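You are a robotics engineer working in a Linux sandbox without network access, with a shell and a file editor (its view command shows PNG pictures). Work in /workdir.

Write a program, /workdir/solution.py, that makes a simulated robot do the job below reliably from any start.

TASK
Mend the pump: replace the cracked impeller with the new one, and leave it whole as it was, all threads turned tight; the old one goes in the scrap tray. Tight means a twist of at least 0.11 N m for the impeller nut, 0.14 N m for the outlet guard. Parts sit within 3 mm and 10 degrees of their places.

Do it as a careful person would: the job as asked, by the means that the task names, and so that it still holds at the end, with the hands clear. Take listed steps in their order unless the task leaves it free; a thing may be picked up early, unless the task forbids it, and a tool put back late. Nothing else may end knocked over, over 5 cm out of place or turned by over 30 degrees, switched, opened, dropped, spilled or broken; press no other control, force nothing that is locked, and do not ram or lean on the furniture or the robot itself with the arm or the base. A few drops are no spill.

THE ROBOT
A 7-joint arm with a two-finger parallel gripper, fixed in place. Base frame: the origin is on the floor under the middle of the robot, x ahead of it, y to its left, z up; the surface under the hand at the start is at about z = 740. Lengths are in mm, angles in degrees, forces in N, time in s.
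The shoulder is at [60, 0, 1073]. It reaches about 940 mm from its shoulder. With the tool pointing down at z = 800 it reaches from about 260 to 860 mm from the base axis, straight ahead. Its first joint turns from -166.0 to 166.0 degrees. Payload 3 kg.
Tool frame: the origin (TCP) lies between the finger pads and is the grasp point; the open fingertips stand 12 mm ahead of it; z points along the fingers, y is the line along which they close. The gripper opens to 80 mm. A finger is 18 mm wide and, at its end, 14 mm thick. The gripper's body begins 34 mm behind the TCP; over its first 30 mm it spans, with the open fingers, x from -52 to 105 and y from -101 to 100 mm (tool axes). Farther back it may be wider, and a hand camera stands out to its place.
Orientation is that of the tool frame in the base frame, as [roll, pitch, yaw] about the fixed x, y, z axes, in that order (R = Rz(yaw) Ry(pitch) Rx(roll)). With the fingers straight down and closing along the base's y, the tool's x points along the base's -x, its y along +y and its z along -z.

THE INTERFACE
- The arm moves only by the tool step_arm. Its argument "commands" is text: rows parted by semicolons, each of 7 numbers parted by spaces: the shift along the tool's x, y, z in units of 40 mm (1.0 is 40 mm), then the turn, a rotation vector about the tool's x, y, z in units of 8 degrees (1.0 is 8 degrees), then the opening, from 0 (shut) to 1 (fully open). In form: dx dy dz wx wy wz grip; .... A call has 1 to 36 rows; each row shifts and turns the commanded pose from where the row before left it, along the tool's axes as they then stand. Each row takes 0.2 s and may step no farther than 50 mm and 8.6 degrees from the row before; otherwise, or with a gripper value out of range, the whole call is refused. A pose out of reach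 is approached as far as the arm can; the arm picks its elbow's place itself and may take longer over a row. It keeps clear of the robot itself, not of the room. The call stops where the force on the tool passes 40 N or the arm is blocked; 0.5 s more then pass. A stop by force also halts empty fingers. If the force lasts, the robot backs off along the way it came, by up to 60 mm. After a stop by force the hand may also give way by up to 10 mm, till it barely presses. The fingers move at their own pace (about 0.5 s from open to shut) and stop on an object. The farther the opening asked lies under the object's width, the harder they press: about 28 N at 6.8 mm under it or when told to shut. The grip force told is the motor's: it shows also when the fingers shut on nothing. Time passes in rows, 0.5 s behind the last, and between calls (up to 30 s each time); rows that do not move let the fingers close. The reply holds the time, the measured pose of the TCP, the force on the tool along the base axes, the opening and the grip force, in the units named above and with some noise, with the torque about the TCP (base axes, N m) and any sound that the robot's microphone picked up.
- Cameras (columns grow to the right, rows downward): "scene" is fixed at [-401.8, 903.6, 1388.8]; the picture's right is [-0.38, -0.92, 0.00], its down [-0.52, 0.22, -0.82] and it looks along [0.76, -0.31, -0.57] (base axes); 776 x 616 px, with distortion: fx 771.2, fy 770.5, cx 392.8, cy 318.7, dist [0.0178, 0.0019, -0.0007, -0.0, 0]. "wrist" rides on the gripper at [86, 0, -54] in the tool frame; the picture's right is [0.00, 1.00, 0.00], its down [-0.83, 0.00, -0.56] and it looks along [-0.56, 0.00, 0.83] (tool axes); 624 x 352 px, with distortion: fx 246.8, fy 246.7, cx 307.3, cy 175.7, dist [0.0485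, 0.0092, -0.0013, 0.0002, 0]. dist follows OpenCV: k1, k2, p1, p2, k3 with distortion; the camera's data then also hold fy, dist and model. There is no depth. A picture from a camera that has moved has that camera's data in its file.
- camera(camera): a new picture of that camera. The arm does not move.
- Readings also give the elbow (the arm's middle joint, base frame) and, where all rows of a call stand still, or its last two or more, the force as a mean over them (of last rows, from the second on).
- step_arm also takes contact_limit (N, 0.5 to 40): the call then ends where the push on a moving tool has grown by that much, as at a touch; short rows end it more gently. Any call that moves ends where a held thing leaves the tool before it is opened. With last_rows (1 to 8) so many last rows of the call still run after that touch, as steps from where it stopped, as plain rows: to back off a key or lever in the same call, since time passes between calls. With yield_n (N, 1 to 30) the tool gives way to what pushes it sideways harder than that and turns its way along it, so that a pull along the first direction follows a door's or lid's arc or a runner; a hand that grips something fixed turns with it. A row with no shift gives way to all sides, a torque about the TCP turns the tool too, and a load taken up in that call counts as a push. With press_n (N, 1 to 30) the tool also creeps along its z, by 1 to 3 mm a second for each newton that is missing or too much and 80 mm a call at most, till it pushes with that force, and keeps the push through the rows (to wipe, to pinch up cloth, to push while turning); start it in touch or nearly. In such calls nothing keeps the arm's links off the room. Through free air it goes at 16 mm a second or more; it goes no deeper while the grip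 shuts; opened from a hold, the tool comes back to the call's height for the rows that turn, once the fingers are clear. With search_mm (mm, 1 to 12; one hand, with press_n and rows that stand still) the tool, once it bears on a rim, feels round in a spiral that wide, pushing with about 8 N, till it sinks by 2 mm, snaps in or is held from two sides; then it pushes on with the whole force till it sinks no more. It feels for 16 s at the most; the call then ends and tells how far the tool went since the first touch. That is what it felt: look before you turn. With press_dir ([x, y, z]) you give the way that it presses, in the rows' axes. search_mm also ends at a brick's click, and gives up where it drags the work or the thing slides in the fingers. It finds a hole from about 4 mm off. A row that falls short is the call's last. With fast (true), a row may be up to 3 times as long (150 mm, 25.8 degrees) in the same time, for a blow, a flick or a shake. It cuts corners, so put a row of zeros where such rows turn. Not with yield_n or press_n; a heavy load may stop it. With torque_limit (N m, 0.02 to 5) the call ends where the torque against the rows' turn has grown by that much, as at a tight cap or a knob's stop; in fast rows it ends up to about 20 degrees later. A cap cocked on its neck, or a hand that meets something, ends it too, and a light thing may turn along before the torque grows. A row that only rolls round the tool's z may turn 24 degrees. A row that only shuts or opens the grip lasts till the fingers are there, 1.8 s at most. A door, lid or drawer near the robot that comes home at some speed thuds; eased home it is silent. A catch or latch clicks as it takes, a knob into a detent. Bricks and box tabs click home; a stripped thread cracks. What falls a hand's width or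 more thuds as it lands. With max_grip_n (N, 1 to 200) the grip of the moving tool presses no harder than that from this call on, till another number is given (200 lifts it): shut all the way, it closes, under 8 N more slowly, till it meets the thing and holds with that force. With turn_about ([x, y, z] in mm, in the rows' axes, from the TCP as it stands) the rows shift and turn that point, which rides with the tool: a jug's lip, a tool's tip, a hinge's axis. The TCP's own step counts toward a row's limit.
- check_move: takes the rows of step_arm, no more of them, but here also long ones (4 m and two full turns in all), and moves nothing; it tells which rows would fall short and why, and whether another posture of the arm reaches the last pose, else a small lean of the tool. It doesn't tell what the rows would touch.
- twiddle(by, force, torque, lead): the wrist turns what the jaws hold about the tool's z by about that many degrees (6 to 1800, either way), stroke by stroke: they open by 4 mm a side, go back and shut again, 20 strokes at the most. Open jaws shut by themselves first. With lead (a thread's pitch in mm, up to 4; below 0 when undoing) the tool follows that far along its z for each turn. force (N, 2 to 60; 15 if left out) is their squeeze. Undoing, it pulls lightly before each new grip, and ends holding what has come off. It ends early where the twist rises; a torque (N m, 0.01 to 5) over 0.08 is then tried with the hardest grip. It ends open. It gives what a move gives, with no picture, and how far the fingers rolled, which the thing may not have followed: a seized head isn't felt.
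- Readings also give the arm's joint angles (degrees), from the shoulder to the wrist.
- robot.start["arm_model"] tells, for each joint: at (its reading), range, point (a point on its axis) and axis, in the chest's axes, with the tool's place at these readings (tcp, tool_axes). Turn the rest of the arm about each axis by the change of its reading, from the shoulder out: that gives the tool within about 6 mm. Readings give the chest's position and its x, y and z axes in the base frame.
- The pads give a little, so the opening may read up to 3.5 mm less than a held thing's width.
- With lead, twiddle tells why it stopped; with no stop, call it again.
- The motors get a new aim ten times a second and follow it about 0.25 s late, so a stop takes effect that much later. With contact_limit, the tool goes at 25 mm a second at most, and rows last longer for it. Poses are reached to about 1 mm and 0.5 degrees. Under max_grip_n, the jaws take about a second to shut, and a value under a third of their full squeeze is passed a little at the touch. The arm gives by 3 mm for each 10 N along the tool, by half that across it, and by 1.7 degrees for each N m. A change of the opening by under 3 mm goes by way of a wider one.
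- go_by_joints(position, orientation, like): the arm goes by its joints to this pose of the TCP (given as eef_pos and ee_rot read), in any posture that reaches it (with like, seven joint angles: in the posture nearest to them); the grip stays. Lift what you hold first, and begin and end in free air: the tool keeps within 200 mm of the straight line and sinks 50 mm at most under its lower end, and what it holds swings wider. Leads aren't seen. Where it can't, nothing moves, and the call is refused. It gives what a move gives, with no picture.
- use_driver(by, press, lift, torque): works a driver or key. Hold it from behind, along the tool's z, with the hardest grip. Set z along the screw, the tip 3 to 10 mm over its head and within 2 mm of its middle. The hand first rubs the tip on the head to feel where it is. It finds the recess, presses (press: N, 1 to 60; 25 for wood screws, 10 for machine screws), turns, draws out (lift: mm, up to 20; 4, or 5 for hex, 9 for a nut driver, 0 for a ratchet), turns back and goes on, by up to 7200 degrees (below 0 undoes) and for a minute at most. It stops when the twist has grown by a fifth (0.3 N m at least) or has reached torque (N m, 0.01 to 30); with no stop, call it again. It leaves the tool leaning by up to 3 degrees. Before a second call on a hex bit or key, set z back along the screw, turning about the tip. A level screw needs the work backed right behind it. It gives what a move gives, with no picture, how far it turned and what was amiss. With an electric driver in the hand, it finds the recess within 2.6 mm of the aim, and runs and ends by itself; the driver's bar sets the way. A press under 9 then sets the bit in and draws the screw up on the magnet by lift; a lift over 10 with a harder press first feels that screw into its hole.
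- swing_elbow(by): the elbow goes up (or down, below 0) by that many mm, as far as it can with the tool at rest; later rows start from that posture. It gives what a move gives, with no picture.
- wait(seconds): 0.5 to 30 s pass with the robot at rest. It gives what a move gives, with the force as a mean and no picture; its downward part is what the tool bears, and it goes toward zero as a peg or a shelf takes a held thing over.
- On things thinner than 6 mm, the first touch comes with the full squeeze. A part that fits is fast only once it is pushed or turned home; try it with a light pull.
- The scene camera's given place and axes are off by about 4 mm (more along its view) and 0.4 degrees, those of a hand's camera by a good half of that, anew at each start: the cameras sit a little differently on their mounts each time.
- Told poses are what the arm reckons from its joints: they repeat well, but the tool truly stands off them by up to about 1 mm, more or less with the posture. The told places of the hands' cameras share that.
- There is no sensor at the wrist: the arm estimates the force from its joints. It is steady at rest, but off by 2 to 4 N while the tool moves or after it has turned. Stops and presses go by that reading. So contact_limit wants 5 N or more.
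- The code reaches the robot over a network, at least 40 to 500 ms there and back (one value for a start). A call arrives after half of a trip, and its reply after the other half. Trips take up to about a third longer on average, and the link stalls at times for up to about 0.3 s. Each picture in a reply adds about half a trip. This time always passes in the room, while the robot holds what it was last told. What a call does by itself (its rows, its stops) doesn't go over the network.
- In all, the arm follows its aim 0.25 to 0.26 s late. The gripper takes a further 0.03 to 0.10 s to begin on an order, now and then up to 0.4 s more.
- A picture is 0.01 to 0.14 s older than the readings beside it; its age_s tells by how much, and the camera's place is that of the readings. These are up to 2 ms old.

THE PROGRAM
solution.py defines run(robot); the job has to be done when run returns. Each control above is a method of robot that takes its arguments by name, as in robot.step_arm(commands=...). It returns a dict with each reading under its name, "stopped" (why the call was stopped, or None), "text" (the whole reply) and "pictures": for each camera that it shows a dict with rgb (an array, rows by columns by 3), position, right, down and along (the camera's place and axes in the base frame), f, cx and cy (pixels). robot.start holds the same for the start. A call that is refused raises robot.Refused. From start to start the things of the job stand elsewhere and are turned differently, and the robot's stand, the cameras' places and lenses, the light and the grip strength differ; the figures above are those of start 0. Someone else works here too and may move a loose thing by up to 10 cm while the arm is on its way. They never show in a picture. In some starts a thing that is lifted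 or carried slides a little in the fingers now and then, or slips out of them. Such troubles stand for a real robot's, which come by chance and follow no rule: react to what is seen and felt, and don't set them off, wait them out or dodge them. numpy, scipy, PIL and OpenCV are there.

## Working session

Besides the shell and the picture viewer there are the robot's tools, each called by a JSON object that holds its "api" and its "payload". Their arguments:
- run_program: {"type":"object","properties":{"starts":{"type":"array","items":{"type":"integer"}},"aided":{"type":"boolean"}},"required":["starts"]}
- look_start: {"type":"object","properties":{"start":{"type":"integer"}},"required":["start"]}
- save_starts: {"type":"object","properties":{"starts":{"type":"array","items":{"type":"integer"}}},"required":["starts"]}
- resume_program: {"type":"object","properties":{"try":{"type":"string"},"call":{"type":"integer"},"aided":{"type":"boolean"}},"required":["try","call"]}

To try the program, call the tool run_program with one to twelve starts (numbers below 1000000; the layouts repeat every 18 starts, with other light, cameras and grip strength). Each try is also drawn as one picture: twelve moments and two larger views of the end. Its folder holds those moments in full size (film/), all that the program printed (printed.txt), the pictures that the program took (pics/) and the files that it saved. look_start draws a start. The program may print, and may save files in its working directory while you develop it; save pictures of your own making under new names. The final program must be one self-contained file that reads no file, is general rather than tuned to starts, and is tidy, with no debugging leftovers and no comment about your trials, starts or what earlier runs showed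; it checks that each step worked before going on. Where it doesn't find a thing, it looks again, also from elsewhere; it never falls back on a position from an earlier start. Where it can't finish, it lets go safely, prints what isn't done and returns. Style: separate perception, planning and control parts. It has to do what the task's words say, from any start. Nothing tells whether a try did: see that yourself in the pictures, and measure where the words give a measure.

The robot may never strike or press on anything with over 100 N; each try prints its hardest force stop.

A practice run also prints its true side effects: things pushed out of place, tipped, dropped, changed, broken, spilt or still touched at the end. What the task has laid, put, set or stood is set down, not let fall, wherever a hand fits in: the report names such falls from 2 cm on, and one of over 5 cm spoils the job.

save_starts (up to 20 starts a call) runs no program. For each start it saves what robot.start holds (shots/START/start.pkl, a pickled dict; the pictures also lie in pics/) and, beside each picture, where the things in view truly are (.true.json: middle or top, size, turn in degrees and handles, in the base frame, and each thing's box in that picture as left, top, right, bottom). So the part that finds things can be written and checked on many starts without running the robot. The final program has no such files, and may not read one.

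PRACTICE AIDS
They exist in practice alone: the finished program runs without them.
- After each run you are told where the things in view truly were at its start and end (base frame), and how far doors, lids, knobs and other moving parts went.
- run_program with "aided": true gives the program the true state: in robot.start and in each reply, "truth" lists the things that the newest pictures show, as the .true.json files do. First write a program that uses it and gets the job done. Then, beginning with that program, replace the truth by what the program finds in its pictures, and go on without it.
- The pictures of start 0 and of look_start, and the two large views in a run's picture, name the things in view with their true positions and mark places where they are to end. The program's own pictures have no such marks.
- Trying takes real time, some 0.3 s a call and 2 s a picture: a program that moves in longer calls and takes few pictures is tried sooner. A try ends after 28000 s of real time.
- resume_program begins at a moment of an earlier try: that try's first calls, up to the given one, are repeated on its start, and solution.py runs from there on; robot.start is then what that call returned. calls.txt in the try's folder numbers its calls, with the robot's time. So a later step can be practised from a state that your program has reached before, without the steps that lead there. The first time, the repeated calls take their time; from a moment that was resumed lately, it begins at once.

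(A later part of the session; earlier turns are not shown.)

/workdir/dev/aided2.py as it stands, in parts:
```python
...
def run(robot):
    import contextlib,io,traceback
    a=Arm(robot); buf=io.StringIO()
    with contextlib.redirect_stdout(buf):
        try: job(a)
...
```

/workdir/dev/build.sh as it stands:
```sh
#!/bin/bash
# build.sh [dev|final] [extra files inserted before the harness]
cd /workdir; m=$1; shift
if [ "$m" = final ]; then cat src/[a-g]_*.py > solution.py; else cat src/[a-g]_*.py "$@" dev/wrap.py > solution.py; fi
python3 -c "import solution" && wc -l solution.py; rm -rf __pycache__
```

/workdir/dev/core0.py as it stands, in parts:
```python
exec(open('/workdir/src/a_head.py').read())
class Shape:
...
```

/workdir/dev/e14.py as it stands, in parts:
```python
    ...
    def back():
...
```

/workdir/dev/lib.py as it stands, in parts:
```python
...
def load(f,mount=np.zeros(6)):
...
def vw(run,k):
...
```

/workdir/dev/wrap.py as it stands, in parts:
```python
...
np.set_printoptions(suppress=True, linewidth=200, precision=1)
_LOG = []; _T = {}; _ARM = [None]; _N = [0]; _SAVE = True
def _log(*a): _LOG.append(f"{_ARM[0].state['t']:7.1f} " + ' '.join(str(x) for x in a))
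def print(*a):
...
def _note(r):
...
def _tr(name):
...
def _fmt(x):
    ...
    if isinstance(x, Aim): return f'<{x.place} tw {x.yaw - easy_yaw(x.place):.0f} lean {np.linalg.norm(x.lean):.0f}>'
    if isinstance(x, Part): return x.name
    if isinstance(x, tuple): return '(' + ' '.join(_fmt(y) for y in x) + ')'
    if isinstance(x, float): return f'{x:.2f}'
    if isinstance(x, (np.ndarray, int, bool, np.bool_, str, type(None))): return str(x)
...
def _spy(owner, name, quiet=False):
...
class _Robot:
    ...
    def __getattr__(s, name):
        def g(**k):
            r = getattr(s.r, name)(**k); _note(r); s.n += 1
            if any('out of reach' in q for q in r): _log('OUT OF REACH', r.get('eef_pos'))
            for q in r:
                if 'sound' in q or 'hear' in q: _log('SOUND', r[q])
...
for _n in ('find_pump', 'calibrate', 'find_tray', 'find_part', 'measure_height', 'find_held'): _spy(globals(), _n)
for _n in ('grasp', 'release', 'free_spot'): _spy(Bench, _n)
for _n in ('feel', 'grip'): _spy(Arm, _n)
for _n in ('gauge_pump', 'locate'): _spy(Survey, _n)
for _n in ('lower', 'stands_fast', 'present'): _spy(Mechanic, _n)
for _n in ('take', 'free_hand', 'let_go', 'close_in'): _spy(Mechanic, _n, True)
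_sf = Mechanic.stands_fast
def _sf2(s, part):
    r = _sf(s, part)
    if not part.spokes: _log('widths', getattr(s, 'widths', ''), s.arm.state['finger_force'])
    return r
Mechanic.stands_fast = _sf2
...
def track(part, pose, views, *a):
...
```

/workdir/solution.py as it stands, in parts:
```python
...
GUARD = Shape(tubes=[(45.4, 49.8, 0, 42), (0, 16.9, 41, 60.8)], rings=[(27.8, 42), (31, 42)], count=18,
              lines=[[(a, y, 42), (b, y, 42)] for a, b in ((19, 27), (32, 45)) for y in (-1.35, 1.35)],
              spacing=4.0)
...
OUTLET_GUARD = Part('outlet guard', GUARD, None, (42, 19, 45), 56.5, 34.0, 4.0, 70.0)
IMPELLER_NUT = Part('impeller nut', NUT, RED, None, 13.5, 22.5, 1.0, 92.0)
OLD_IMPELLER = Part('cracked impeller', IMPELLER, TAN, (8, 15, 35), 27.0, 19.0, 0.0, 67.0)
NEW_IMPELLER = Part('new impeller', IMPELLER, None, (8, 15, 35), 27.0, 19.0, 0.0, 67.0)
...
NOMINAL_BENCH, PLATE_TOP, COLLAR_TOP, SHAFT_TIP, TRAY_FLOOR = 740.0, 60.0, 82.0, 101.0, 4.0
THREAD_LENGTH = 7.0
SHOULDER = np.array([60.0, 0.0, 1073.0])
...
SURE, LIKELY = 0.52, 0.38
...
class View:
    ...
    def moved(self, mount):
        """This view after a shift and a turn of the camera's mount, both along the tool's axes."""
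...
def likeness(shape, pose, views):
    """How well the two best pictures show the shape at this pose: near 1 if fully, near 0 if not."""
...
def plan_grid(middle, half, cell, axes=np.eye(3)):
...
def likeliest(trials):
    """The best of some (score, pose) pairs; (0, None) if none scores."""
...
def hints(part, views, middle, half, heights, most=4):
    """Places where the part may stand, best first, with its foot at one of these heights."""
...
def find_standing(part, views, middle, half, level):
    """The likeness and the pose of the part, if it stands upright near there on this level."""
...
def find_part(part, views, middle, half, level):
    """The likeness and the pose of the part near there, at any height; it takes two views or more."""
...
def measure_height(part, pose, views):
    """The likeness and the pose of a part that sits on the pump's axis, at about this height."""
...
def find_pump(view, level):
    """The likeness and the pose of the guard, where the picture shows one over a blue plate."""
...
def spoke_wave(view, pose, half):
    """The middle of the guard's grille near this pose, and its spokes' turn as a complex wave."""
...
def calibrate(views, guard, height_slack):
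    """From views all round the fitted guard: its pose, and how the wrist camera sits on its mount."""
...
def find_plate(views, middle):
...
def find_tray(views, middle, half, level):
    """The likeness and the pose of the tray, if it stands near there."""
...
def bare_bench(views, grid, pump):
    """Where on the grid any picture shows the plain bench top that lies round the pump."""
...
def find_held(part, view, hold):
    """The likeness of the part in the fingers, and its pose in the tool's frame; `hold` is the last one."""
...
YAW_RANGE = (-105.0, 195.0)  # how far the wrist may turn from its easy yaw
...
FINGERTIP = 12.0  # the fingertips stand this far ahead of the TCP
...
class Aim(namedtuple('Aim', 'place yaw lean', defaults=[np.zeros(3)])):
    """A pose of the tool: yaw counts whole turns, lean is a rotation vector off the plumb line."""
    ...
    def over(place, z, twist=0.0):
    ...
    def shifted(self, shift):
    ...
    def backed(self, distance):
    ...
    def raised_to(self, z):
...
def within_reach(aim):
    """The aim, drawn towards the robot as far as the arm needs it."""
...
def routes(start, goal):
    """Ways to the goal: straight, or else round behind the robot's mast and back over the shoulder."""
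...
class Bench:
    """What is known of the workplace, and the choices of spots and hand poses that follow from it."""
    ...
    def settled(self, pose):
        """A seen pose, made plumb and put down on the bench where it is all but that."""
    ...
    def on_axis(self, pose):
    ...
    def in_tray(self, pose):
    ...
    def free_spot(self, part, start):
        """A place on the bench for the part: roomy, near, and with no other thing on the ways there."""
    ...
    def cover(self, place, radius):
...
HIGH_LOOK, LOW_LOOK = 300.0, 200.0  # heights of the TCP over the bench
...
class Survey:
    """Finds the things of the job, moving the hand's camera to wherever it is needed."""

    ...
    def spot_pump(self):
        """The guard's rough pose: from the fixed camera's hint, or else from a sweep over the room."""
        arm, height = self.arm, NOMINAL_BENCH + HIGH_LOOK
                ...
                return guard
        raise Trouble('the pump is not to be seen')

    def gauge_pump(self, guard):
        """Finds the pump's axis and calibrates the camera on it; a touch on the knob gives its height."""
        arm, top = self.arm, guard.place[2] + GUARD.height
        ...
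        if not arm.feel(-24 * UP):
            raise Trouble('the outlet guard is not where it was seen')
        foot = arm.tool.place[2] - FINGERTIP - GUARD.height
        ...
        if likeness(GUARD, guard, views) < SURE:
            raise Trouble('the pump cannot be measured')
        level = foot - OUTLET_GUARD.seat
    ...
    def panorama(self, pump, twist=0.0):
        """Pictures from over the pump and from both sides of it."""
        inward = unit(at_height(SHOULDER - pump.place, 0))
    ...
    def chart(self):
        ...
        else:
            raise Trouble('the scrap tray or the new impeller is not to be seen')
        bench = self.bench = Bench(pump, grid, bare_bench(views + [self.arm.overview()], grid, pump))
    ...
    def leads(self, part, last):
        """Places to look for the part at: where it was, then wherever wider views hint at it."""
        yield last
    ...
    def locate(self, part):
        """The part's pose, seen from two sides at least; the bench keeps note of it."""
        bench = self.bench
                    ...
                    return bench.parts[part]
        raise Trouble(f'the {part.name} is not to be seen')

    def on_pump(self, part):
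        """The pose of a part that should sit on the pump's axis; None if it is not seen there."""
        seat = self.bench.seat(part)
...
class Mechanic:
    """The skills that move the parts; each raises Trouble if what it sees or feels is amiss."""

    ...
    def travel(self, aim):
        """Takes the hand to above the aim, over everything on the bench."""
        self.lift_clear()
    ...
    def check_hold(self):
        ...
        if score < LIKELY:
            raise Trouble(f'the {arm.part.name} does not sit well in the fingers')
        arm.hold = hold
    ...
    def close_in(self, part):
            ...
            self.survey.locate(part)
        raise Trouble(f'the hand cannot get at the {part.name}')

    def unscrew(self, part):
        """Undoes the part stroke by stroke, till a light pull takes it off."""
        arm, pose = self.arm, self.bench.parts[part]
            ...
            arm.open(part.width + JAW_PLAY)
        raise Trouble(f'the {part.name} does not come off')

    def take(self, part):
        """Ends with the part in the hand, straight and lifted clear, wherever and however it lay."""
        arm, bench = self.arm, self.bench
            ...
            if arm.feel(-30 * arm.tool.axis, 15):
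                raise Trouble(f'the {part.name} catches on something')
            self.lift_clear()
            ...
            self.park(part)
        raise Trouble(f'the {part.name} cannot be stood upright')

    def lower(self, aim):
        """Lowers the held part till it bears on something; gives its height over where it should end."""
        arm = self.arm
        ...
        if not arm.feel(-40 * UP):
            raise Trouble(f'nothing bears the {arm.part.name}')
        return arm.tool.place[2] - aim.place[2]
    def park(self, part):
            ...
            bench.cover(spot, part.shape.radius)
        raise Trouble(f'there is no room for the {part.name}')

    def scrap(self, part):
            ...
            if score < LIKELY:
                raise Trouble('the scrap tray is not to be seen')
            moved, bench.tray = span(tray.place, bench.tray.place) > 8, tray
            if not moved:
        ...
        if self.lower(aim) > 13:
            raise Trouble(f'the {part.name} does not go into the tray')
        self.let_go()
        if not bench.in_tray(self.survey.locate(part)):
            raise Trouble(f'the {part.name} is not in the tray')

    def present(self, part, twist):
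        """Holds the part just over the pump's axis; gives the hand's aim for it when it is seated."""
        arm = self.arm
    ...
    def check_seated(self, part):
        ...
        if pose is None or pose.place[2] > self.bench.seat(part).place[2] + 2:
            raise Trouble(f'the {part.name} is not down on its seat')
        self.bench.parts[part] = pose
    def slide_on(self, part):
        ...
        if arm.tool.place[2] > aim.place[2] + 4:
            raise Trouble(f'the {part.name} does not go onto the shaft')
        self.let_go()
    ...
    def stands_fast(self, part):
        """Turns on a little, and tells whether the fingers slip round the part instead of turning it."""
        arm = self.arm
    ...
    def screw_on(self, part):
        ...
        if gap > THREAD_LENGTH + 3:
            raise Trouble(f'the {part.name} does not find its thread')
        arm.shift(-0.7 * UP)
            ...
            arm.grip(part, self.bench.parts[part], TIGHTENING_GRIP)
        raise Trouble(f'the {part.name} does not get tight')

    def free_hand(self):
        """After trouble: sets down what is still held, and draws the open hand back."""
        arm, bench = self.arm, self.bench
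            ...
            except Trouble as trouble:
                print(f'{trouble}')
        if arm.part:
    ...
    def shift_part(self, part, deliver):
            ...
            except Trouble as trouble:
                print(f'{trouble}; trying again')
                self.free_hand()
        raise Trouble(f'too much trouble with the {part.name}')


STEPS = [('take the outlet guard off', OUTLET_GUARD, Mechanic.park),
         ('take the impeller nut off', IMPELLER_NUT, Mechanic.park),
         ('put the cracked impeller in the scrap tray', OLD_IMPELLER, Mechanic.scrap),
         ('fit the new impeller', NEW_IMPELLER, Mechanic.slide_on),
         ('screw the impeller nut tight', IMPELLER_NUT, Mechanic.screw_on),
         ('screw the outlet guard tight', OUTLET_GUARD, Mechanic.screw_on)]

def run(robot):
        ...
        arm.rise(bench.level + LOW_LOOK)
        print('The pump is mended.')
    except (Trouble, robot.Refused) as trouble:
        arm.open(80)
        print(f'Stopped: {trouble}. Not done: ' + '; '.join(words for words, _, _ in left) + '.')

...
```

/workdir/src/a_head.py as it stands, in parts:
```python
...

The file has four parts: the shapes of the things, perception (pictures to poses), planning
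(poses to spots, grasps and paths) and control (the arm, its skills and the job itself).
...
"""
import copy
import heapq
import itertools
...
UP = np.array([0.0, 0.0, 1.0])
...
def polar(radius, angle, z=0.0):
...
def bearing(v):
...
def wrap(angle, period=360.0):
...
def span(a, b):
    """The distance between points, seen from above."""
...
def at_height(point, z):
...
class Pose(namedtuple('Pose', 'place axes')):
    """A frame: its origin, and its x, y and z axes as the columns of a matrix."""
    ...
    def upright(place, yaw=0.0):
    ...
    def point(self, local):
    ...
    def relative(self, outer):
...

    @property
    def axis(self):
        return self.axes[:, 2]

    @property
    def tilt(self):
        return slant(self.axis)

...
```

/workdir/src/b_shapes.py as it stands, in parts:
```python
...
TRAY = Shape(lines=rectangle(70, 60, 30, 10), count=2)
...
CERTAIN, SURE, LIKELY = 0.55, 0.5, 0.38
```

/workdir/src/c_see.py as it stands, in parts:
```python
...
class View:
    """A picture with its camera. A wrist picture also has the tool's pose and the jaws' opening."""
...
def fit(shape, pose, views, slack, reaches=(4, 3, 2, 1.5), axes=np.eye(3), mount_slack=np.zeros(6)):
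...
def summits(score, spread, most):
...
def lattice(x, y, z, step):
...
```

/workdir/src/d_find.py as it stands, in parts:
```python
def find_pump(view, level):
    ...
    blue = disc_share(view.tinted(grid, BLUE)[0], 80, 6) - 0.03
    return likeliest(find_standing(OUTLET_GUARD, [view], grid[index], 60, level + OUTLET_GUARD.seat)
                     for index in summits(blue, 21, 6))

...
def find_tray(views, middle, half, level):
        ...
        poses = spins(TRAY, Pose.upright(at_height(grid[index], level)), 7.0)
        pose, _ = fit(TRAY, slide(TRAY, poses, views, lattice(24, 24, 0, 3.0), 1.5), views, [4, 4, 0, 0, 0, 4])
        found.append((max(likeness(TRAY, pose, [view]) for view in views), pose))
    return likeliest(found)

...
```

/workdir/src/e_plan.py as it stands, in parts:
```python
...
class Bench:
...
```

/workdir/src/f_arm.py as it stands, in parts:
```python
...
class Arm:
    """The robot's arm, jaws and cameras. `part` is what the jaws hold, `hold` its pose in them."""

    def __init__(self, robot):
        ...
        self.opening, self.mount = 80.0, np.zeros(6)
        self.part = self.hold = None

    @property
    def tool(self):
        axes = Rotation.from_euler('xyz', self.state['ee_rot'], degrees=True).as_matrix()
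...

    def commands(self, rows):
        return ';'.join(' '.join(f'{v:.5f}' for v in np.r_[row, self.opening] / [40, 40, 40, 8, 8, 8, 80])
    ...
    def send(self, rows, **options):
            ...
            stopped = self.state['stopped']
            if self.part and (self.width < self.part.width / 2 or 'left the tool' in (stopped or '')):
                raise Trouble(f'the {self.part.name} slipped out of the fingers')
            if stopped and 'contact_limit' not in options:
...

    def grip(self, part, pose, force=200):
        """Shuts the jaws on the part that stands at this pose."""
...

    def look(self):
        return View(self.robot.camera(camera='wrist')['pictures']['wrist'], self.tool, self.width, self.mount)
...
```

View /tmp/a.png

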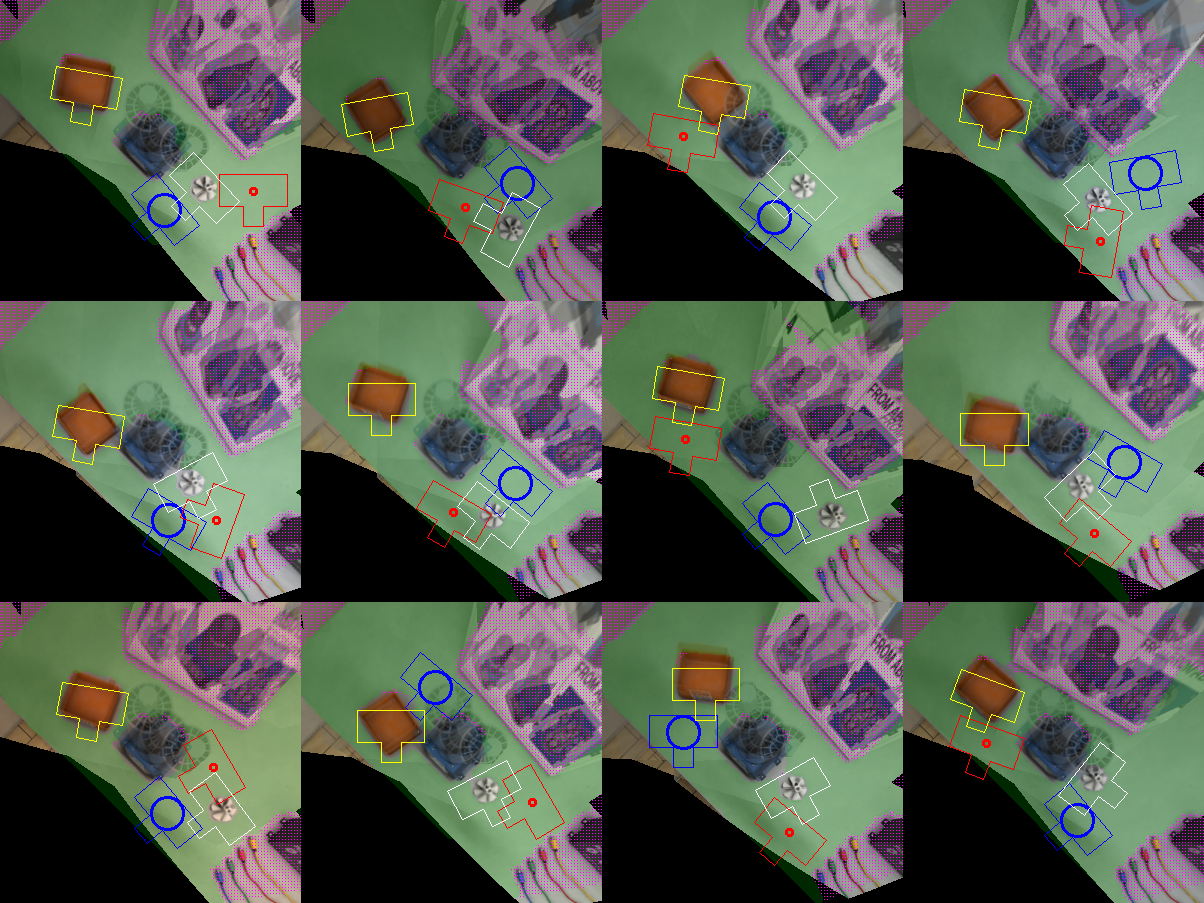

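```bash
cd /workdir; python3 - <<'EOF'
p='src/f_arm.py'; s=open(p).read()
s=s.replace('''    """The robot's arm, jaws and cameras. `part` is what the jaws hold, `hold` its pose in them."""
''','''    """The robot's arm, jaws and cameras. The jaws hold `part` by `grip`; `hold` is its pose in them."""
''')
s=s.replace('''        self.part = self.hold = None

    @property
    def tool''','''        self.part = self.grip = self.hold = None
        self.least_width = 0.0

    @property
    def tool''')
s=s.replace('''    def commands(self''','''    @property
    def sag(self):
        """How far the fingers and their load reach down from the TCP."""
        points = self.held.point(self.part.shape.points) if self.part else np.empty((0, 3))
        return (self.tool.place[2] - points[:, 2]).max(initial=FINGERTIP)

    def commands(self''')
s=s.replace('''            if self.part and (self.width < self.part.width / 2 or 'left the tool' in (stopped or '')):
''','''            if self.part and (self.width < self.least_width or 'left the tool' in (stopped or '')):
''')
s=s.replace('''        self.part = self.hold = None
        self.opening = min''','''        self.part = self.grip = self.hold = None
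        self.opening = min''')
a=s.index('    def grip(self'); b=s.index('    def look(self')
s=s[:a]+'''    def seize(self, part, pose, grip, force=200):
        """Shuts the jaws on the part that lies at this pose; they draw it to their middle."""
        self.shut(force)
        if not 0.75 * grip.width - 2.5 < self.width < grip.width + 5:
            raise Trouble(f'the jaws missed the {part.name}')
        (x, y, z), axes = self.tool.relative(pose)
        self.part, self.grip, self.hold = part, grip, Pose(np.array([x, np.sign(y) * grip.offset, z]), axes)
        self.least_width = self.width / 2

'''+s[b:]
open(p,'w').write(s)
EOF
cat > src/g_job.py <<'EOF'


STROKE = 280.0
TIGHTENING_GRIP = 26.0  # fingers that slip at this grip have passed the torque asked for, and spare the thread
ATTEMPTS = 8


class Survey:
    """Finds the things of the job, moving the hand's camera to wherever it is needed."""

    def __init__(self, arm):
        self.arm, self.bench = arm, None

    def look_from(self, aim):
        arm, aim = self.arm, within_reach(aim)
        arm.rise(aim.place[2])
        if arm.aim.leaning:
            arm.move(arm.aim.plumb)
        if arm.tool.place[2] > aim.place[2] + 5:
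            arm.move(aim.raised_to(arm.tool.place[2]))
        arm.move(aim)
        return arm.look()

    def leave_start(self, goal):
        arm = self.arm
        route = next((route for route in routes(arm.aim, goal) if arm.reaches(route)), [])
        if len(route) > 2:
            arm.follow(route[:-1])
        arm.state = arm.robot.swing_elbow(by=300)

    def spot_pump(self):
        """The guard's rough pose: from the fixed camera's hint, or else from a sweep over the room."""
        arm, height = self.arm, NOMINAL_BENCH + HIGH_LOOK
        _, hint = likeliest(find_pump(view, NOMINAL_BENCH) for view in (arm.overview(), arm.look()))
        ahead = bearing(arm.tool.place - SHOULDER)
        places = [SHOULDER + polar(520, angle) for angle in sorted(range(-90, 91, 30), key=lambda a: abs(a - ahead))]
        if hint:
            places.insert(0, hint.place - 60 * outward(hint.place))
        self.leave_start(Aim.over(places[0], height))
        for place in places:
            score, guard = find_pump(self.look_from(Aim.over(place, height)), NOMINAL_BENCH)
            if score > SURE:
                return guard
        raise Trouble('the pump is not to be seen')

    def gauge_pump(self, guard):
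        """Finds the pump's axis and calibrates the camera on it; a touch on the knob gives its height."""
        arm, top = self.arm, guard.place[2] + GUARD.height
        views = [self.look_from(Aim.over(guard.place, top + 80))]
        views += [self.look_from(Aim.over(guard.place, top + 40, twist)) for twist in (180, 90, 0, -90)]
        guard, _ = calibrate(views, guard, 10)
        top = guard.place[2] + GUARD.height
        arm.shut()
        arm.settle(Aim.over(guard.place, top + FINGERTIP + 12, -90))
        if not arm.feel(-24 * UP):
            raise Trouble('the outlet guard is not where it was seen')
        foot = arm.tool.place[2] - FINGERTIP - GUARD.height
        arm.rise(top + 40)
        arm.open(80)
        guard, arm.mount = calibrate(views, Pose.upright(at_height(guard.place, foot)), 0)
        views = [view.moved(arm.mount) for view in views]
        if likeness(GUARD, guard, views) < SURE:
            raise Trouble('the pump cannot be measured')
        level = foot - OUTLET_GUARD.seat
        return Pose(at_height(guard.place, level), find_plate(views, at_height(guard.place, level + PLATE_TOP)).axes)

    def panorama(self, pump, twist=0.0):
        """Pictures from over the pump and from both sides of it."""
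        middle, height = pump.place - 90 * outward(pump.place), pump.place[2] + HIGH_LOOK
        return [self.look_from(Aim.over(middle + side * pump.axes[:, 0], height, twist)) for side in (-200, 0, 200)]

    def chart(self):
        pump = self.gauge_pump(self.spot_pump())
        level, grid, views = pump.place[2], plan_grid(pump.place, 450, 3), []
        for twist in (0, 90, -90):
            views += self.panorama(pump, twist)
            tray = find_tray(views, pump.place, 450, level)
            spare = find_standing(NEW_IMPELLER, views, pump.place, 450, level)
            if min(tray[0], spare[0]) > SURE:
                self.bench = Bench(pump, tray[1], spare[1], grid, bare_bench(views + [self.arm.overview()], grid, pump))
                return self.bench
        raise Trouble('the scrap tray or the new impeller is not to be seen')

    def leads(self, part):
        """Places to look for the part at: where it was, then wherever wider views hint at it."""
        bench = self.bench
        yield bench.parts[part].place
        for twist in (0, 180):
            views = self.panorama(bench.pump, twist) + [self.arm.overview()]
            yield from hints(part, views, bench.pump.place, 450, bench.level + np.arange(8, 110, 16))

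    def locate(self, part):
        """The part's pose, seen from two sides at least; the bench keeps note of it."""
        bench = self.bench
        for place in self.leads(part):
            views = []
            for twists, enough in (((0, 90), CERTAIN), ((180, -90), SURE)):
                spot = bench.lookout(place)
                views += [self.look_from(Aim.over(spot, spot[2], twist)) for twist in twists]
                score, pose = find_part(part, views, place, 130, bench.level)
                if score > enough:
                    bench.parts[part] = bench.settled(pose)
                    return bench.parts[part]
                place = pose.place if score > LIKELY else place
        raise Trouble(f'the {part.name} is not to be seen')

    def on_pump(self, part):
        """The pose of a part that should sit on the pump's axis; None if it is not seen there."""
        seat = self.bench.seat(part)
        view = self.look_from(Aim.over(seat.place, seat.place[2] + working_height(part) + 45, self.arm.aim.twist))
        score, pose = measure_height(part, seat, [view])
        return pose if score > SURE else None


class Mechanic:
    """The skills that move the parts; each raises Trouble if what it sees or feels is amiss."""

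    def __init__(self, arm, survey):
        self.arm, self.survey, self.bench = arm, survey, survey.bench
        self.shaft_yaw = None

    def way_to(self, aim):
        return self.bench.way(self.arm.aim, aim, self.arm.sag)

    def lift_clear(self):
        self.arm.rise(self.way_to(self.arm.aim)[0].place[2])

    def travel(self, aim):
        """Takes the hand to above the aim, over everything on the bench."""
        first, *stops = self.way_to(aim)
        self.arm.rise(first.place[2])
        for stop in stops:
            self.arm.move(stop, 30)

    def choose(self, choices):
        """The first (aim, grip) that the arm can get to."""
        for aim, grip in itertools.islice(choices, 40):
            if self.arm.reaches([self.arm.aim, *self.way_to(aim), aim]):
                return aim, grip
        raise Trouble('the arm finds no pose for its hand')

    def check_hold(self):
        arm = self.arm
        score, hold = find_held(arm.part, arm.look(), arm.hold)
        arm.hold = hold if score > LIKELY else arm.hold
        if score <= LIKELY or hold.tilt < 175:
            raise Trouble(f'the {arm.part.name} does not sit well in the fingers')

    def let_go(self):
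        arm = self.arm
        self.bench.parts[arm.part] = arm.held
        arm.open(arm.grip.opening)
        arm.shift(-35 * arm.tool.axis)

    def close_in(self, part):
        """Brings the open jaws round the part, following it if it is moved meanwhile; gives the grip."""
        arm, bench, shunned = self.arm, self.bench, []
        for _ in range(6):
            aim, grip = self.choose(bench.grasps(part, shunned))
            self.travel(aim.backed(50))
            arm.open(grip.opening + 10)
            for distance in (50, 20):
                arm.settle(aim.backed(distance), 15)
                pose = bench.parts[part]
                score, seen = track(part, pose, [arm.look()])
                if score < LIKELY or span(seen.place, pose.place) > 4:
                    break
                aim, bench.parts[part] = aim.shifted(seen.place - pose.place), seen
            else:
                arm.open(grip.opening)
                arm.settle(aim.backed(18))
                arm.feel(18 * aim.tool.axis, 7)
                if np.linalg.norm(arm.tool.place - aim.place) < 3.5:
                    return grip
                shunned.append(aim)
                arm.shift(-25 * aim.tool.axis)
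            self.survey.locate(part)
        raise Trouble(f'the hand cannot get at the {part.name}')

    def unscrew(self, part):
        """Undoes the part stroke by stroke, till a light pull takes it off."""
        arm, pose, grip = self.arm, self.bench.parts[part], part.grips[0]
        aim = Aim.over(self.bench.pump.place, pose.place[2] + working_height(part), YAW_RANGE[0] + 5)
        self.travel(aim.backed(20))
        arm.open(grip.opening)
        arm.settle(aim.backed(20))
        arm.feel(-20 * UP, 7)
        for stroke in range(14):
            rise = UP * min(stroke * STROKE / 360 * part.pitch, THREAD_LENGTH)
            arm.settle(aim.shifted(rise))
            arm.seize(part, Pose.upright(pose.place + rise), grip)
            arm.roll(-STROKE, part.pitch)
            if not arm.feel(7 * UP, 7):
                return
            arm.open(grip.opening)
        raise Trouble(f'the {part.name} does not come off')

    def take(self, part):
        """Ends with the part in the hand, straight and lifted clear, wherever and however it lay."""
        arm, bench = self.arm, self.bench
        for _ in range(6):
            seen = self.survey.on_pump(part) if bench.on_axis(bench.parts[part]) else None
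            pose = bench.parts[part] = seen or self.survey.locate(part)
            if part is OLD_IMPELLER and self.shaft_yaw is None:
                self.shaft_yaw = pose.yaw
            if part.pitch and bench.on_axis(pose):
                self.unscrew(part)
            else:
                grip = self.close_in(part)
                arm.seize(part, bench.parts[part], grip)
            del bench.parts[part]
            if arm.feel(30 * UP, 15):
                raise Trouble(f'the {part.name} catches on something')
            self.lift_clear()
            if arm.grip is part.grips[0] and arm.hold.tilt > 177:
                return self.check_hold()
            self.park(part)
        raise Trouble(f'the {part.name} cannot be stood upright')

    def lower(self, aim):
        """Lowers the held part till it bears on something; gives its height over where it should end."""
        arm = self.arm
        arm.settle(aim.shifted(18 * UP), 15)
        if not arm.feel(-40 * UP):
            raise Trouble(f'nothing bears the {arm.part.name}')
        return arm.tool.place[2] - aim.place[2]

    def park(self, part):
        arm, bench = self.arm, self.bench
        for _ in range(3):
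            spot = bench.free_spot(part, arm.tool.place)
            aim, _ = self.choose(bench.releases(part, arm.grip, arm.hold, spot))
            self.travel(aim)
            if self.lower(aim) < 13:
                return self.let_go()
            bench.cover(spot, part.shape.radius)
        raise Trouble(f'there is no room for the {part.name}')

    def scrap(self, part):
        arm, bench = self.arm, self.bench
        for _ in range(4):
            aim, _ = self.choose(bench.releases(part, arm.grip, arm.hold, bench.tray.place + UP * TRAY_FLOOR))
            self.travel(aim)
            score, tray = find_tray([arm.look()], bench.tray.place, 130, bench.level)
            if score < SURE:
                score, tray = find_tray(self.survey.panorama(bench.pump), bench.pump.place, 450, bench.level)
            if score < LIKELY:
                raise Trouble('the scrap tray is not to be seen')
            moved, bench.tray = span(tray.place, bench.tray.place) > 20, tray
            if not moved:
                break
        self.travel(aim)
        if self.lower(aim) > 13:
            raise Trouble(f'the {part.name} does not go into the tray')
        self.let_go()
        if not bench.in_tray(self.survey.locate(part)):
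            raise Trouble(f'the {part.name} is not in the tray')

    def present(self, part, twist):
        """Holds the part just over the pump's axis; gives the hand's aim for it when it is seated."""
        arm = self.arm
        self.travel(Aim.over(self.bench.pump.place, 0, twist))
        self.check_hold()
        yaw = arm.aim.yaw + (0 if part.pitch else wrap(self.shaft_yaw - arm.held.yaw, 360 / part.shape.count))
        aim = Aim(np.zeros(3), yaw)
        aim = aim.shifted(self.bench.seat(part).place - aim.tool.point(arm.hold.place))
        arm.settle(aim.raised_to(arm.tool.place[2]))
        return aim

    def check_seated(self, part):
        pose = self.survey.on_pump(part)
        if pose is None or pose.place[2] > self.bench.seat(part).place[2] + 2:
            raise Trouble(f'the {part.name} is not down on its seat')
        self.bench.parts[part] = pose

    def slide_on(self, part):
        arm = self.arm
        aim = self.present(part, 0)
        arm.feel(UP * (aim.place[2] - 6 - arm.tool.place[2]), 7)
        if arm.tool.place[2] > aim.place[2] + 4:
            raise Trouble(f'the {part.name} does not go onto the shaft')
        self.let_go()
        self.check_seated(part)

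    def stands_fast(self, part):
        """Turns on a little, and tells whether the fingers slip round the part instead of turning it."""
        arm = self.arm
        if part.spokes:
            before = spoke_wave(arm.look(), arm.held, 2)[1]
            arm.roll(180 / part.shape.count)
            return abs(np.angle(spoke_wave(arm.look(), arm.held, 2)[1] / before, deg=True)) < 50
        widths = []
        for _ in range(6):
            arm.roll(6)
            widths.append(arm.width)
        return np.ptp(widths) > 0.55

    def screw_on(self, part):
        arm, grip = self.arm, part.grips[0]
        aim = self.present(part, YAW_RANGE[1] - 5)
        arm.shut(TIGHTENING_GRIP)
        gap = self.lower(aim) - 0.7
        if gap > THREAD_LENGTH + 3:
            raise Trouble(f'the {part.name} does not find its thread')
        arm.shift(-0.7 * UP)
        seat, stalls = self.bench.seat(part), 0
        aim = Aim(seat.place + UP * working_height(part), aim.yaw)
        for _ in range(14):
            arm.roll(STROKE - 36, part.pitch if gap > 0.5 else 0.0)
            stalls = stalls + 1 if self.stands_fast(part) else 0
            if stalls == 2:
                self.let_go()
                return self.check_seated(part)
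            gap = max(gap - STROKE / 360 * part.pitch, 0)
            self.bench.parts[part] = Pose.upright(seat.place + UP * gap)
            arm.open(grip.opening)
            arm.settle(aim.shifted(UP * gap))
            arm.seize(part, self.bench.parts[part], grip, TIGHTENING_GRIP)
        raise Trouble(f'the {part.name} does not get tight')

    def free_hand(self):
        """After trouble: sets down what is still held, and draws the open hand back."""
        arm = self.arm
        if arm.part and arm.width > arm.least_width:
            try:
                if not arm.feel(20 * UP, 10):
                    return self.park(arm.part)
            except Trouble as trouble:
                print(f'{trouble}')
        if arm.part:
            self.bench.parts[arm.part] = arm.held
        arm.open(max(arm.width + 18, arm.grip.opening if arm.part else 0))
        self.lift_clear()

    def shift_part(self, part, deliver):
        for _ in range(ATTEMPTS):
            try:
                self.take(part)
                return deliver(self, part)
            except Trouble as trouble:
                print(f'{trouble}; trying again')
                self.free_hand()
        raise Trouble(f'too much trouble with the {part.name}')


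STEPS = [('take the outlet guard off', OUTLET_GUARD, Mechanic.park),
         ('take the impeller nut off', IMPELLER_NUT, Mechanic.park),
         ('put the cracked impeller in the scrap tray', OLD_IMPELLER, Mechanic.scrap),
         ('fit the new impeller', NEW_IMPELLER, Mechanic.slide_on),
         ('screw the impeller nut tight', IMPELLER_NUT, Mechanic.screw_on),
         ('screw the outlet guard tight', OUTLET_GUARD, Mechanic.screw_on)]


def run(robot):
    arm, left = Arm(robot), list(STEPS)
    try:
        survey = Survey(arm)
        survey.chart()
        mechanic = Mechanic(arm, survey)
        while left:
            mechanic.shift_part(*left[0][1:])
            left.pop(0)
        print('The pump is mended.')
    except (Trouble, robot.Refused) as trouble:
        print(f'Stopped: {trouble}. Not done: ' + '; '.join(words for words, _, _ in left) + '.')
    with contextlib.suppress(Trouble, robot.Refused):
        arm.stand_down()
EOF
python3 - <<'EOF'
p='/workdir/src/a_head.py'; s=open(p).read()
s=s.replace("import copy\n","import contextlib\nimport copy\n"); open(p,'w').write(s)
p='/workdir/src/f_arm.py'; s=open(p).read()
s=s.replace('''    def look(self''','''    def stand_down(self):
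        """Sets down whatever is still held, and lifts the open hand clear."""
        if self.part and self.width > self.least_width:
            self.feel(UP * (NOMINAL_BENCH - self.tool.place[2]))
        self.open(80)
        self.rise(NOMINAL_BENCH + LOW_LOOK)

    def look(self''')
open(p,'w').write(s)
p='/workdir/dev/wrap.py'; s=open(p).read()
s=s.replace("for _n in ('grasp', 'release', 'free_spot'): _spy(Bench, _n)","for _n in ('free_spot',): _spy(Bench, _n)")
s=s.replace("('feel', 'grip')","('feel', 'seize')").replace("('lower', 'stands_fast', 'present')","('lower', 'stands_fast', 'present', 'choose')")
s=s.replace("    if isinstance(x, Part): return x.name\n","    if isinstance(x, Part): return x.name\n    if isinstance(x, Grip): return f'grip{x.width}'\n")
s=s.replace("""    r = _sf(s, part)
    if not part.spokes: _log('widths', getattr(s, 'widths', ''), s.arm.state['finger_force'])
""","""    _W.clear(); r = _sf(s, part)
    if not part.spokes: _log('widths', _W, s.arm.state['finger_force'], _tr(part.name))
""")
s=s.replace("_LOG = [];","_W = []; _LOG = [];").replace("_note(r); s.n += 1\n","_note(r); s.n += 1\n            if 'width' in r: _W.append(r['width'])\n")
s=s.replace("            if any('out of reach' in q for q in r): _log('OUT OF REACH', r.get('eef_pos'))\n","            if name == 'check_move':\n                if 'would fall short' in r: _log('SHORT', str(r['would fall short'])[:100])\n            elif 'fell short' in r.get('text', '') or 'blocked' in (r.get('stopped') or ''): _log('TEXT', r['text'][:200])\n")
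open(p,'w').write(s)
EOF
dev/build.sh dev; python3 -m pyflakes solution.py 2>/dev/null | head
```

```text
1453 solution.py
```

```bash
cd /workdir; python3 - <<'EOF'
p='src/d_find.py'; s=open(p).read()
old=s[s.index("        pose, _ = fit(TRAY, slide"):s.index("    return likeliest(found)")]
new='''        for pose in ranked(TRAY, poses, views, lattice(36, 36, 0, 3.0), 1.5)[:5]:
            pose, _ = fit(TRAY, pose, views, [4, 4, 0, 0, 0, 4])
            found.append((max(likeness(TRAY, pose, [view]) for view in views), pose))
'''
s=s.replace(old,new); open(p,'w').write(s)
p='src/g_job.py'; s=open(p).read()
s=s.replace("bench.tray.place) > 20","bench.tray.place) > 8").replace("""                break
        self.travel(aim)
        if self.lower(aim) > 13:""","""                break
        else:
            raise Trouble('the scrap tray does not keep its place')
        if self.lower(aim) > 13:""")
open(p,'w').write(s)
EOF
cat > dev/test_tray.py <<'EOF'
import sys,re; sys.path.insert(0,'/workdir/dev')
from lib import *
for f in sorted(glob.glob('/workdir/runs/02[67]_start*/log.txt')):
    run=f.split('/')[-2]; L=[l for l in open(f) if ' find_tray ' in l]
    first=np.array(re.search(r'<\[(.*?)\]',L[0]).group(1).split(),float); o=[]
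    for l in L[1:]:
        v=vw(run,int(re.search(r'#(\d+)',l).group(1))); t0=time.time(); s,p=find_tray([v],first,130,first[2]); o.append((round(float(s),2),round(float(span(p.place,first))),round(time.time()-t0,1)))
    print(run,o)
EOF
python3 dev/test_tray.py; python3 dev/test_pump.py | tail -42 | cut -c1-100
```

```text
026_start0 [(0.66, 2, 0.2)]
027_start17 [(0.71, 4, 0.2), (0.88, 3, 0.2), (0.87, 3, 0.2), (0.85, 4, 0.2)]
027_start18 [(0.68, 15, 0.2), (0.77, 4, 0.2), (0.9, 2, 0.2)]
027_start19 [(0.75, 6, 0.2)]
027_start20 [(0.69, 3, 0.2)]
027_start21 [(0.69, 2, 0.2)]
027_start22 [(0.72, 1, 0.2)]
027_start23 [(0.69, 1, 0.2)]
027_start24 [(0.68, 4, 0.2)]
027_start25 [(0.82, 4, 0.2)]
027_start26 [(0.67, 3, 0.2)]
027_start27 [(0.67, 3, 0.2)]
027_start28 [(0.72, 1, 0.2)]Traceback (most recent call last):
  File "/workdir/dev/test_pump.py", line 8, in <module>
    o.append([(round(sc,2),round(span(p.place,g))) for sc,p in find_pump(v,740)])
                                                       ^^^^
TypeError: cannot unpack non-iterable float object
```

```bash
cd /workdir; cat dev/test_pump.py; cat > dev/test_pump.py <<'EOF'
import sys; sys.path.insert(0,'/workdir/dev')
from lib import *
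o=[]
for s in sorted(glob.glob('/workdir/shots/*/start.pkl'),key=lambda f:int(f.split('/')[-2])):
    d=pickle.load(open(s,'rb')); v=View(d['pictures']['scene']); tj=json.load(open(glob.glob(os.path.dirname(s)+'/pics/*scene*.true.json')[0]))
    tj=tj if isinstance(tj,list) else next(x for x in tj.values() if isinstance(x,list))
    g=[x for x in tj if x['name']=='outlet guard']; sc,p=find_pump(v,740)
    o.append((int(s.split('/')[-2]),round(float(sc),2),round(float(span(p.place[:2],g[0]['centre'][:2]))) if g and p else None))
print(o)
EOF
python3 dev/test_pump.py
```

```text
import sys; sys.path.insert(0,'/workdir/dev')
from lib import *
for s in sorted(int(d) for d in os.listdir('/workdir/shots')):
    st=pickle.load(open(f'/workdir/shots/{s}/start.pkl','rb')); T={x['name']:x for x in json.load(open(f'/workdir/shots/{s}/pics/000_scene.true.json'))['things'] if 'centre' in x}
    g=T['outlet guard']['centre']; t0=time.time(); o=[]
    tool=Pose(np.array(st['eef_pos'],float),Rotation.from_euler('xyz',st['ee_rot'],degrees=True).as_matrix())
    for v in (View(st['pictures']['scene']),View(st['pictures']['wrist'],tool,80)):
        o.append([(round(sc,2),round(span(p.place,g))) for sc,p in find_pump(v,740)])
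    print(s,o,round(time.time()-t0,1))
[(0, 0.12, 364), (1, 0.64, 1), (2, 0.16, 199), (3, 0.13, 173), (4, 0.66, 13), (5, 0.67, 6), (6, 0.17, 427), (7, 0.11, 252), (8, 0.66, 6), (9, 0.06, 405), (10, 0.66, 6), (11, 0.19, 41), (12, 0.71, 4), (13, 0.7, 4), (14, 0.66, 4), (15, 0.67, 9), (16, 0.68, 7), (17, 0.68, 2), (18, 0.61, 6), (19, 0.69, 7), (20, 0.12, 345), (21, 0.12, 222), (22, 0.7, 3), (23, 0.63, 5), (24, 0.7, 3), (25, 0.7, 7), (26, 0.18, 73), (27, 0.68, 11), (28, 0.65, 6), (29, 0.19, 64), (30, 0.06, 86), (31, 0.68, 1), (32, 0.06, 161), (33, 0.61, 3), (34, 0.67, 9), (35, 0.69, 5), (40, 0.69, 4), (44, 0.67, 4)]
```

```bash
cd /workdir; python3 - <<'EOF'
p='src/d_find.py'; s=open(p).read()
s=s.replace('''    return likeliest(find_standing(OUTLET_GUARD, [view], grid[index], 60, level + OUTLET_GUARD.seat)
                     for index in summits(blue, 21, 6))''','''    grille = OUTLET_GUARD._replace(colour=None)
    return likeliest(find_standing(grille, [view], grid[index], 60, level + grille.seat)
                     for index in summits(blue, 21, 6))''')
open(p,'w').write(s)
EOF
python3 dev/test_pump.py; dev/build.sh dev
```

```text
[(0, 0.63, 4), (1, 0.64, 1), (2, 0.66, 3), (3, 0.56, 11), (4, 0.66, 13), (5, 0.67, 6), (6, 0.63, 5), (7, 0.68, 11), (8, 0.66, 6), (9, 0.6, 8), (10, 0.66, 6), (11, 0.61, 18), (12, 0.71, 4), (13, 0.7, 4), (14, 0.66, 4), (15, 0.67, 9), (16, 0.68, 7), (17, 0.68, 2), (18, 0.61, 6), (19, 0.69, 7), (20, 0.61, 8), (21, 0.69, 8), (22, 0.7, 3), (23, 0.63, 5), (24, 0.7, 3), (25, 0.7, 7), (26, 0.66, 11), (27, 0.68, 11), (28, 0.65, 6), (29, 0.63, 16), (30, 0.66, 14), (31, 0.68, 1), (32, 0.57, 9), (33, 0.61, 3), (34, 0.67, 9), (35, 0.69, 5), (40, 0.69, 4), (44, 0.67, 4)]
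1456 solution.py
```

{"api": "run_program", "payload": {"starts": [4,8,0], "aided": true}}

```text
start 4: the program ran to its end; ended at 1104 s after 837 calls; force stops 0; side effects: none; picture: runs/031_start4/film.png
truly, at the start (base frame, mm): new impeller middle [300.0, 536.0, 752.0], turned 163.0 degrees; impeller nut middle [219.0, 643.0, 839.0], turned -45.0 degrees; outlet guard middle [219.0, 643.0, 840.0], turned -45.0 degrees; cracked impeller middle [219.0, 643.0, 819.0], turned -45.0 degrees; scrap tray top [43.0, 708.0, 744.0], turned -13.0 degrees
truly, at the end (base frame, mm): new impeller middle [219.0, 643.0, 819.0], turned 134.0 degrees; impeller nut middle [330.0, 405.0, 751.0], turned -29.0 degrees; outlet guard middle [432.0, 612.0, 770.0], turned -41.0 degrees; cracked impeller middle [42.0, 708.0, 756.0], turned -30.0 degrees; scrap tray top [43.0, 708.0, 744.0], turned -13.0 degrees; green plug middle [455.0, 304.0, 747.0], turned 17.0 degrees; blue plug middle [422.0, 272.0, 747.0], turned 17.0 degrees; red plug middle [488.0, 337.0, 747.0], turned 17.0 degrees; yellow plug middle [520.0, 369.0, 747.0], turned 17.0 degrees
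416 the hand does not get to its place
433 the hand does not get to its place
566 the hand cannot get at the impeller nut
699 the impeller nut does not sit well in the fingers
782 the impeller nut does not sit well in the fingers
838 the impeller nut does not sit well in the fingers
929 the impeller nut does not sit well in the fingers
984 the impeller nut does not sit well in the fingers
1083 the impeller nut does not sit well in the fingers
1101 Stopped: too much trouble with the impeller nut. Not done: screw the i

start 8: the program ran to its end; ended at 1257 s after 930 calls; force stops 0; side effects: none; picture: runs/031_start8/film.png
truly, at the start (base frame, mm): new impeller middle [378.0, 500.0, 752.0], turned 100.0 degrees; impeller nut middle [254.0, 608.0, 839.0], turned -45.0 degrees; outlet guard middle [254.0, 608.0, 840.0], turned -45.0 degrees; cracked impeller middle [254.0, 608.0, 819.0], turned -45.0 degrees; scrap tray top [113.0, 819.0, 744.0], turned -6.0 degrees
truly, at the end (base frame, mm): new impeller middle [255.0, 608.0, 819.0], turned 76.0 degrees; impeller nut middle [366.0, 368.0, 747.0], turned -76.0 degrees; outlet guard middle [48.0, 669.0, 770.0], turned -8.0 degrees; cracked impeller middle [114.0, 817.0, 756.0], turned 140.0 degrees; scrap tray top [113.0, 819.0, 744.0], turned -6.0 degrees; blue plug middle [458.0, 236.0, 747.0], turned 17.0 degrees; green plug middle [490.0, 269.0, 747.0], turned 17.0 degrees; red plug middle [523.0, 301.0, 747.0], turned 17.0 degrees; yellow plug middle [555.0, 334.0, 747.0], turned 17.0 degrees
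426 the hand does not get to its place
483 the impeller nut does not sit well in the fingers
631 the hand cannot get at the impeller nut
766 the hand cannot get at the impeller nut
894 the hand cannot get at the impeller nut
1024 the hand cannot get at the impeller nut
1154 the hand cannot get at the impeller nut
1252 the hand does not get to its place
1254 Stopped: too much trouble with the impeller nut. Not done: screw the i

start 0: the program ran to its end; ended at 1103 s after 791 calls; force stops 6, the hardest at 57 N; side effects: none; picture: runs/031_start0/film.png
truly, at the start (base frame, mm): new impeller middle [458.0, 517.0, 752.0], turned -13.0 degrees; impeller nut middle [290.0, 643.0, 839.0], turned -45.0 degrees; outlet guard middle [290.0, 643.0, 840.0], turned -45.0 degrees; cracked impeller middle [290.0, 643.0, 819.0], turned -45.0 degrees; scrap tray top [159.0, 834.0, 744.0], turned -44.0 degrees; blue plug middle [493.0, 272.0, 747.0], turned 17.0 degrees; green plug middle [526.0, 304.0, 747.0], turned 17.0 degrees; red plug middle [558.0, 337.0, 747.0], turned 17.0 degrees; yellow plug middle [591.0, 369.0, 747.0], turned 17.0 degrees
truly, at the end (base frame, mm): new impeller middle [290.0, 644.0, 819.0], turned 16.0 degrees; impeller nut middle [132.0, 758.0, 751.0], turned -112.0 degrees; outlet guard middle [338.0, 458.0, 770.0], turned -40.0 degrees; cracked impeller middle [158.0, 833.0, 756.0], turned -41.0 degrees; scrap tray top [159.0, 834.0, 744.0], turned -44.0 degrees; yellow plug middle [591.0, 369.0, 747.0], turned 17.0 degrees; red plug middle [559.0, 336.0, 747.0], turned 21.0 degrees; green plug middle [526.0, 304.0, 747.0], turned 17.0 degrees; blue plug middle [493.0, 272.0, 747.0], turned 17.0 degrees
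102 the outlet guard slipped out of the fingers
336 the scrap tray does not keep its place
381 the cracked impeller slipped out of the fingers
525 the impeller nut slipped out of the fingers
729 the hand cannot get at the impeller nut
903 the arm stopped: stopped in row 17: the force on the tool passed its l
925 the arm stopped: stopped in row 17: the force on the tool passed its l
947 the arm stopped: stopped in row 17: the force on the tool passed its l
1008 the arm stopped: stopped in row 17: the force on the tool passed its l
1030 the arm stopped: stopped in row 17: the force on the tool passed its l
1098 the arm stopped: stopped in row 17: the force on the tool passed its l
1101 Stopped: too much trouble with the impeller nut. Not done: screw the i
```

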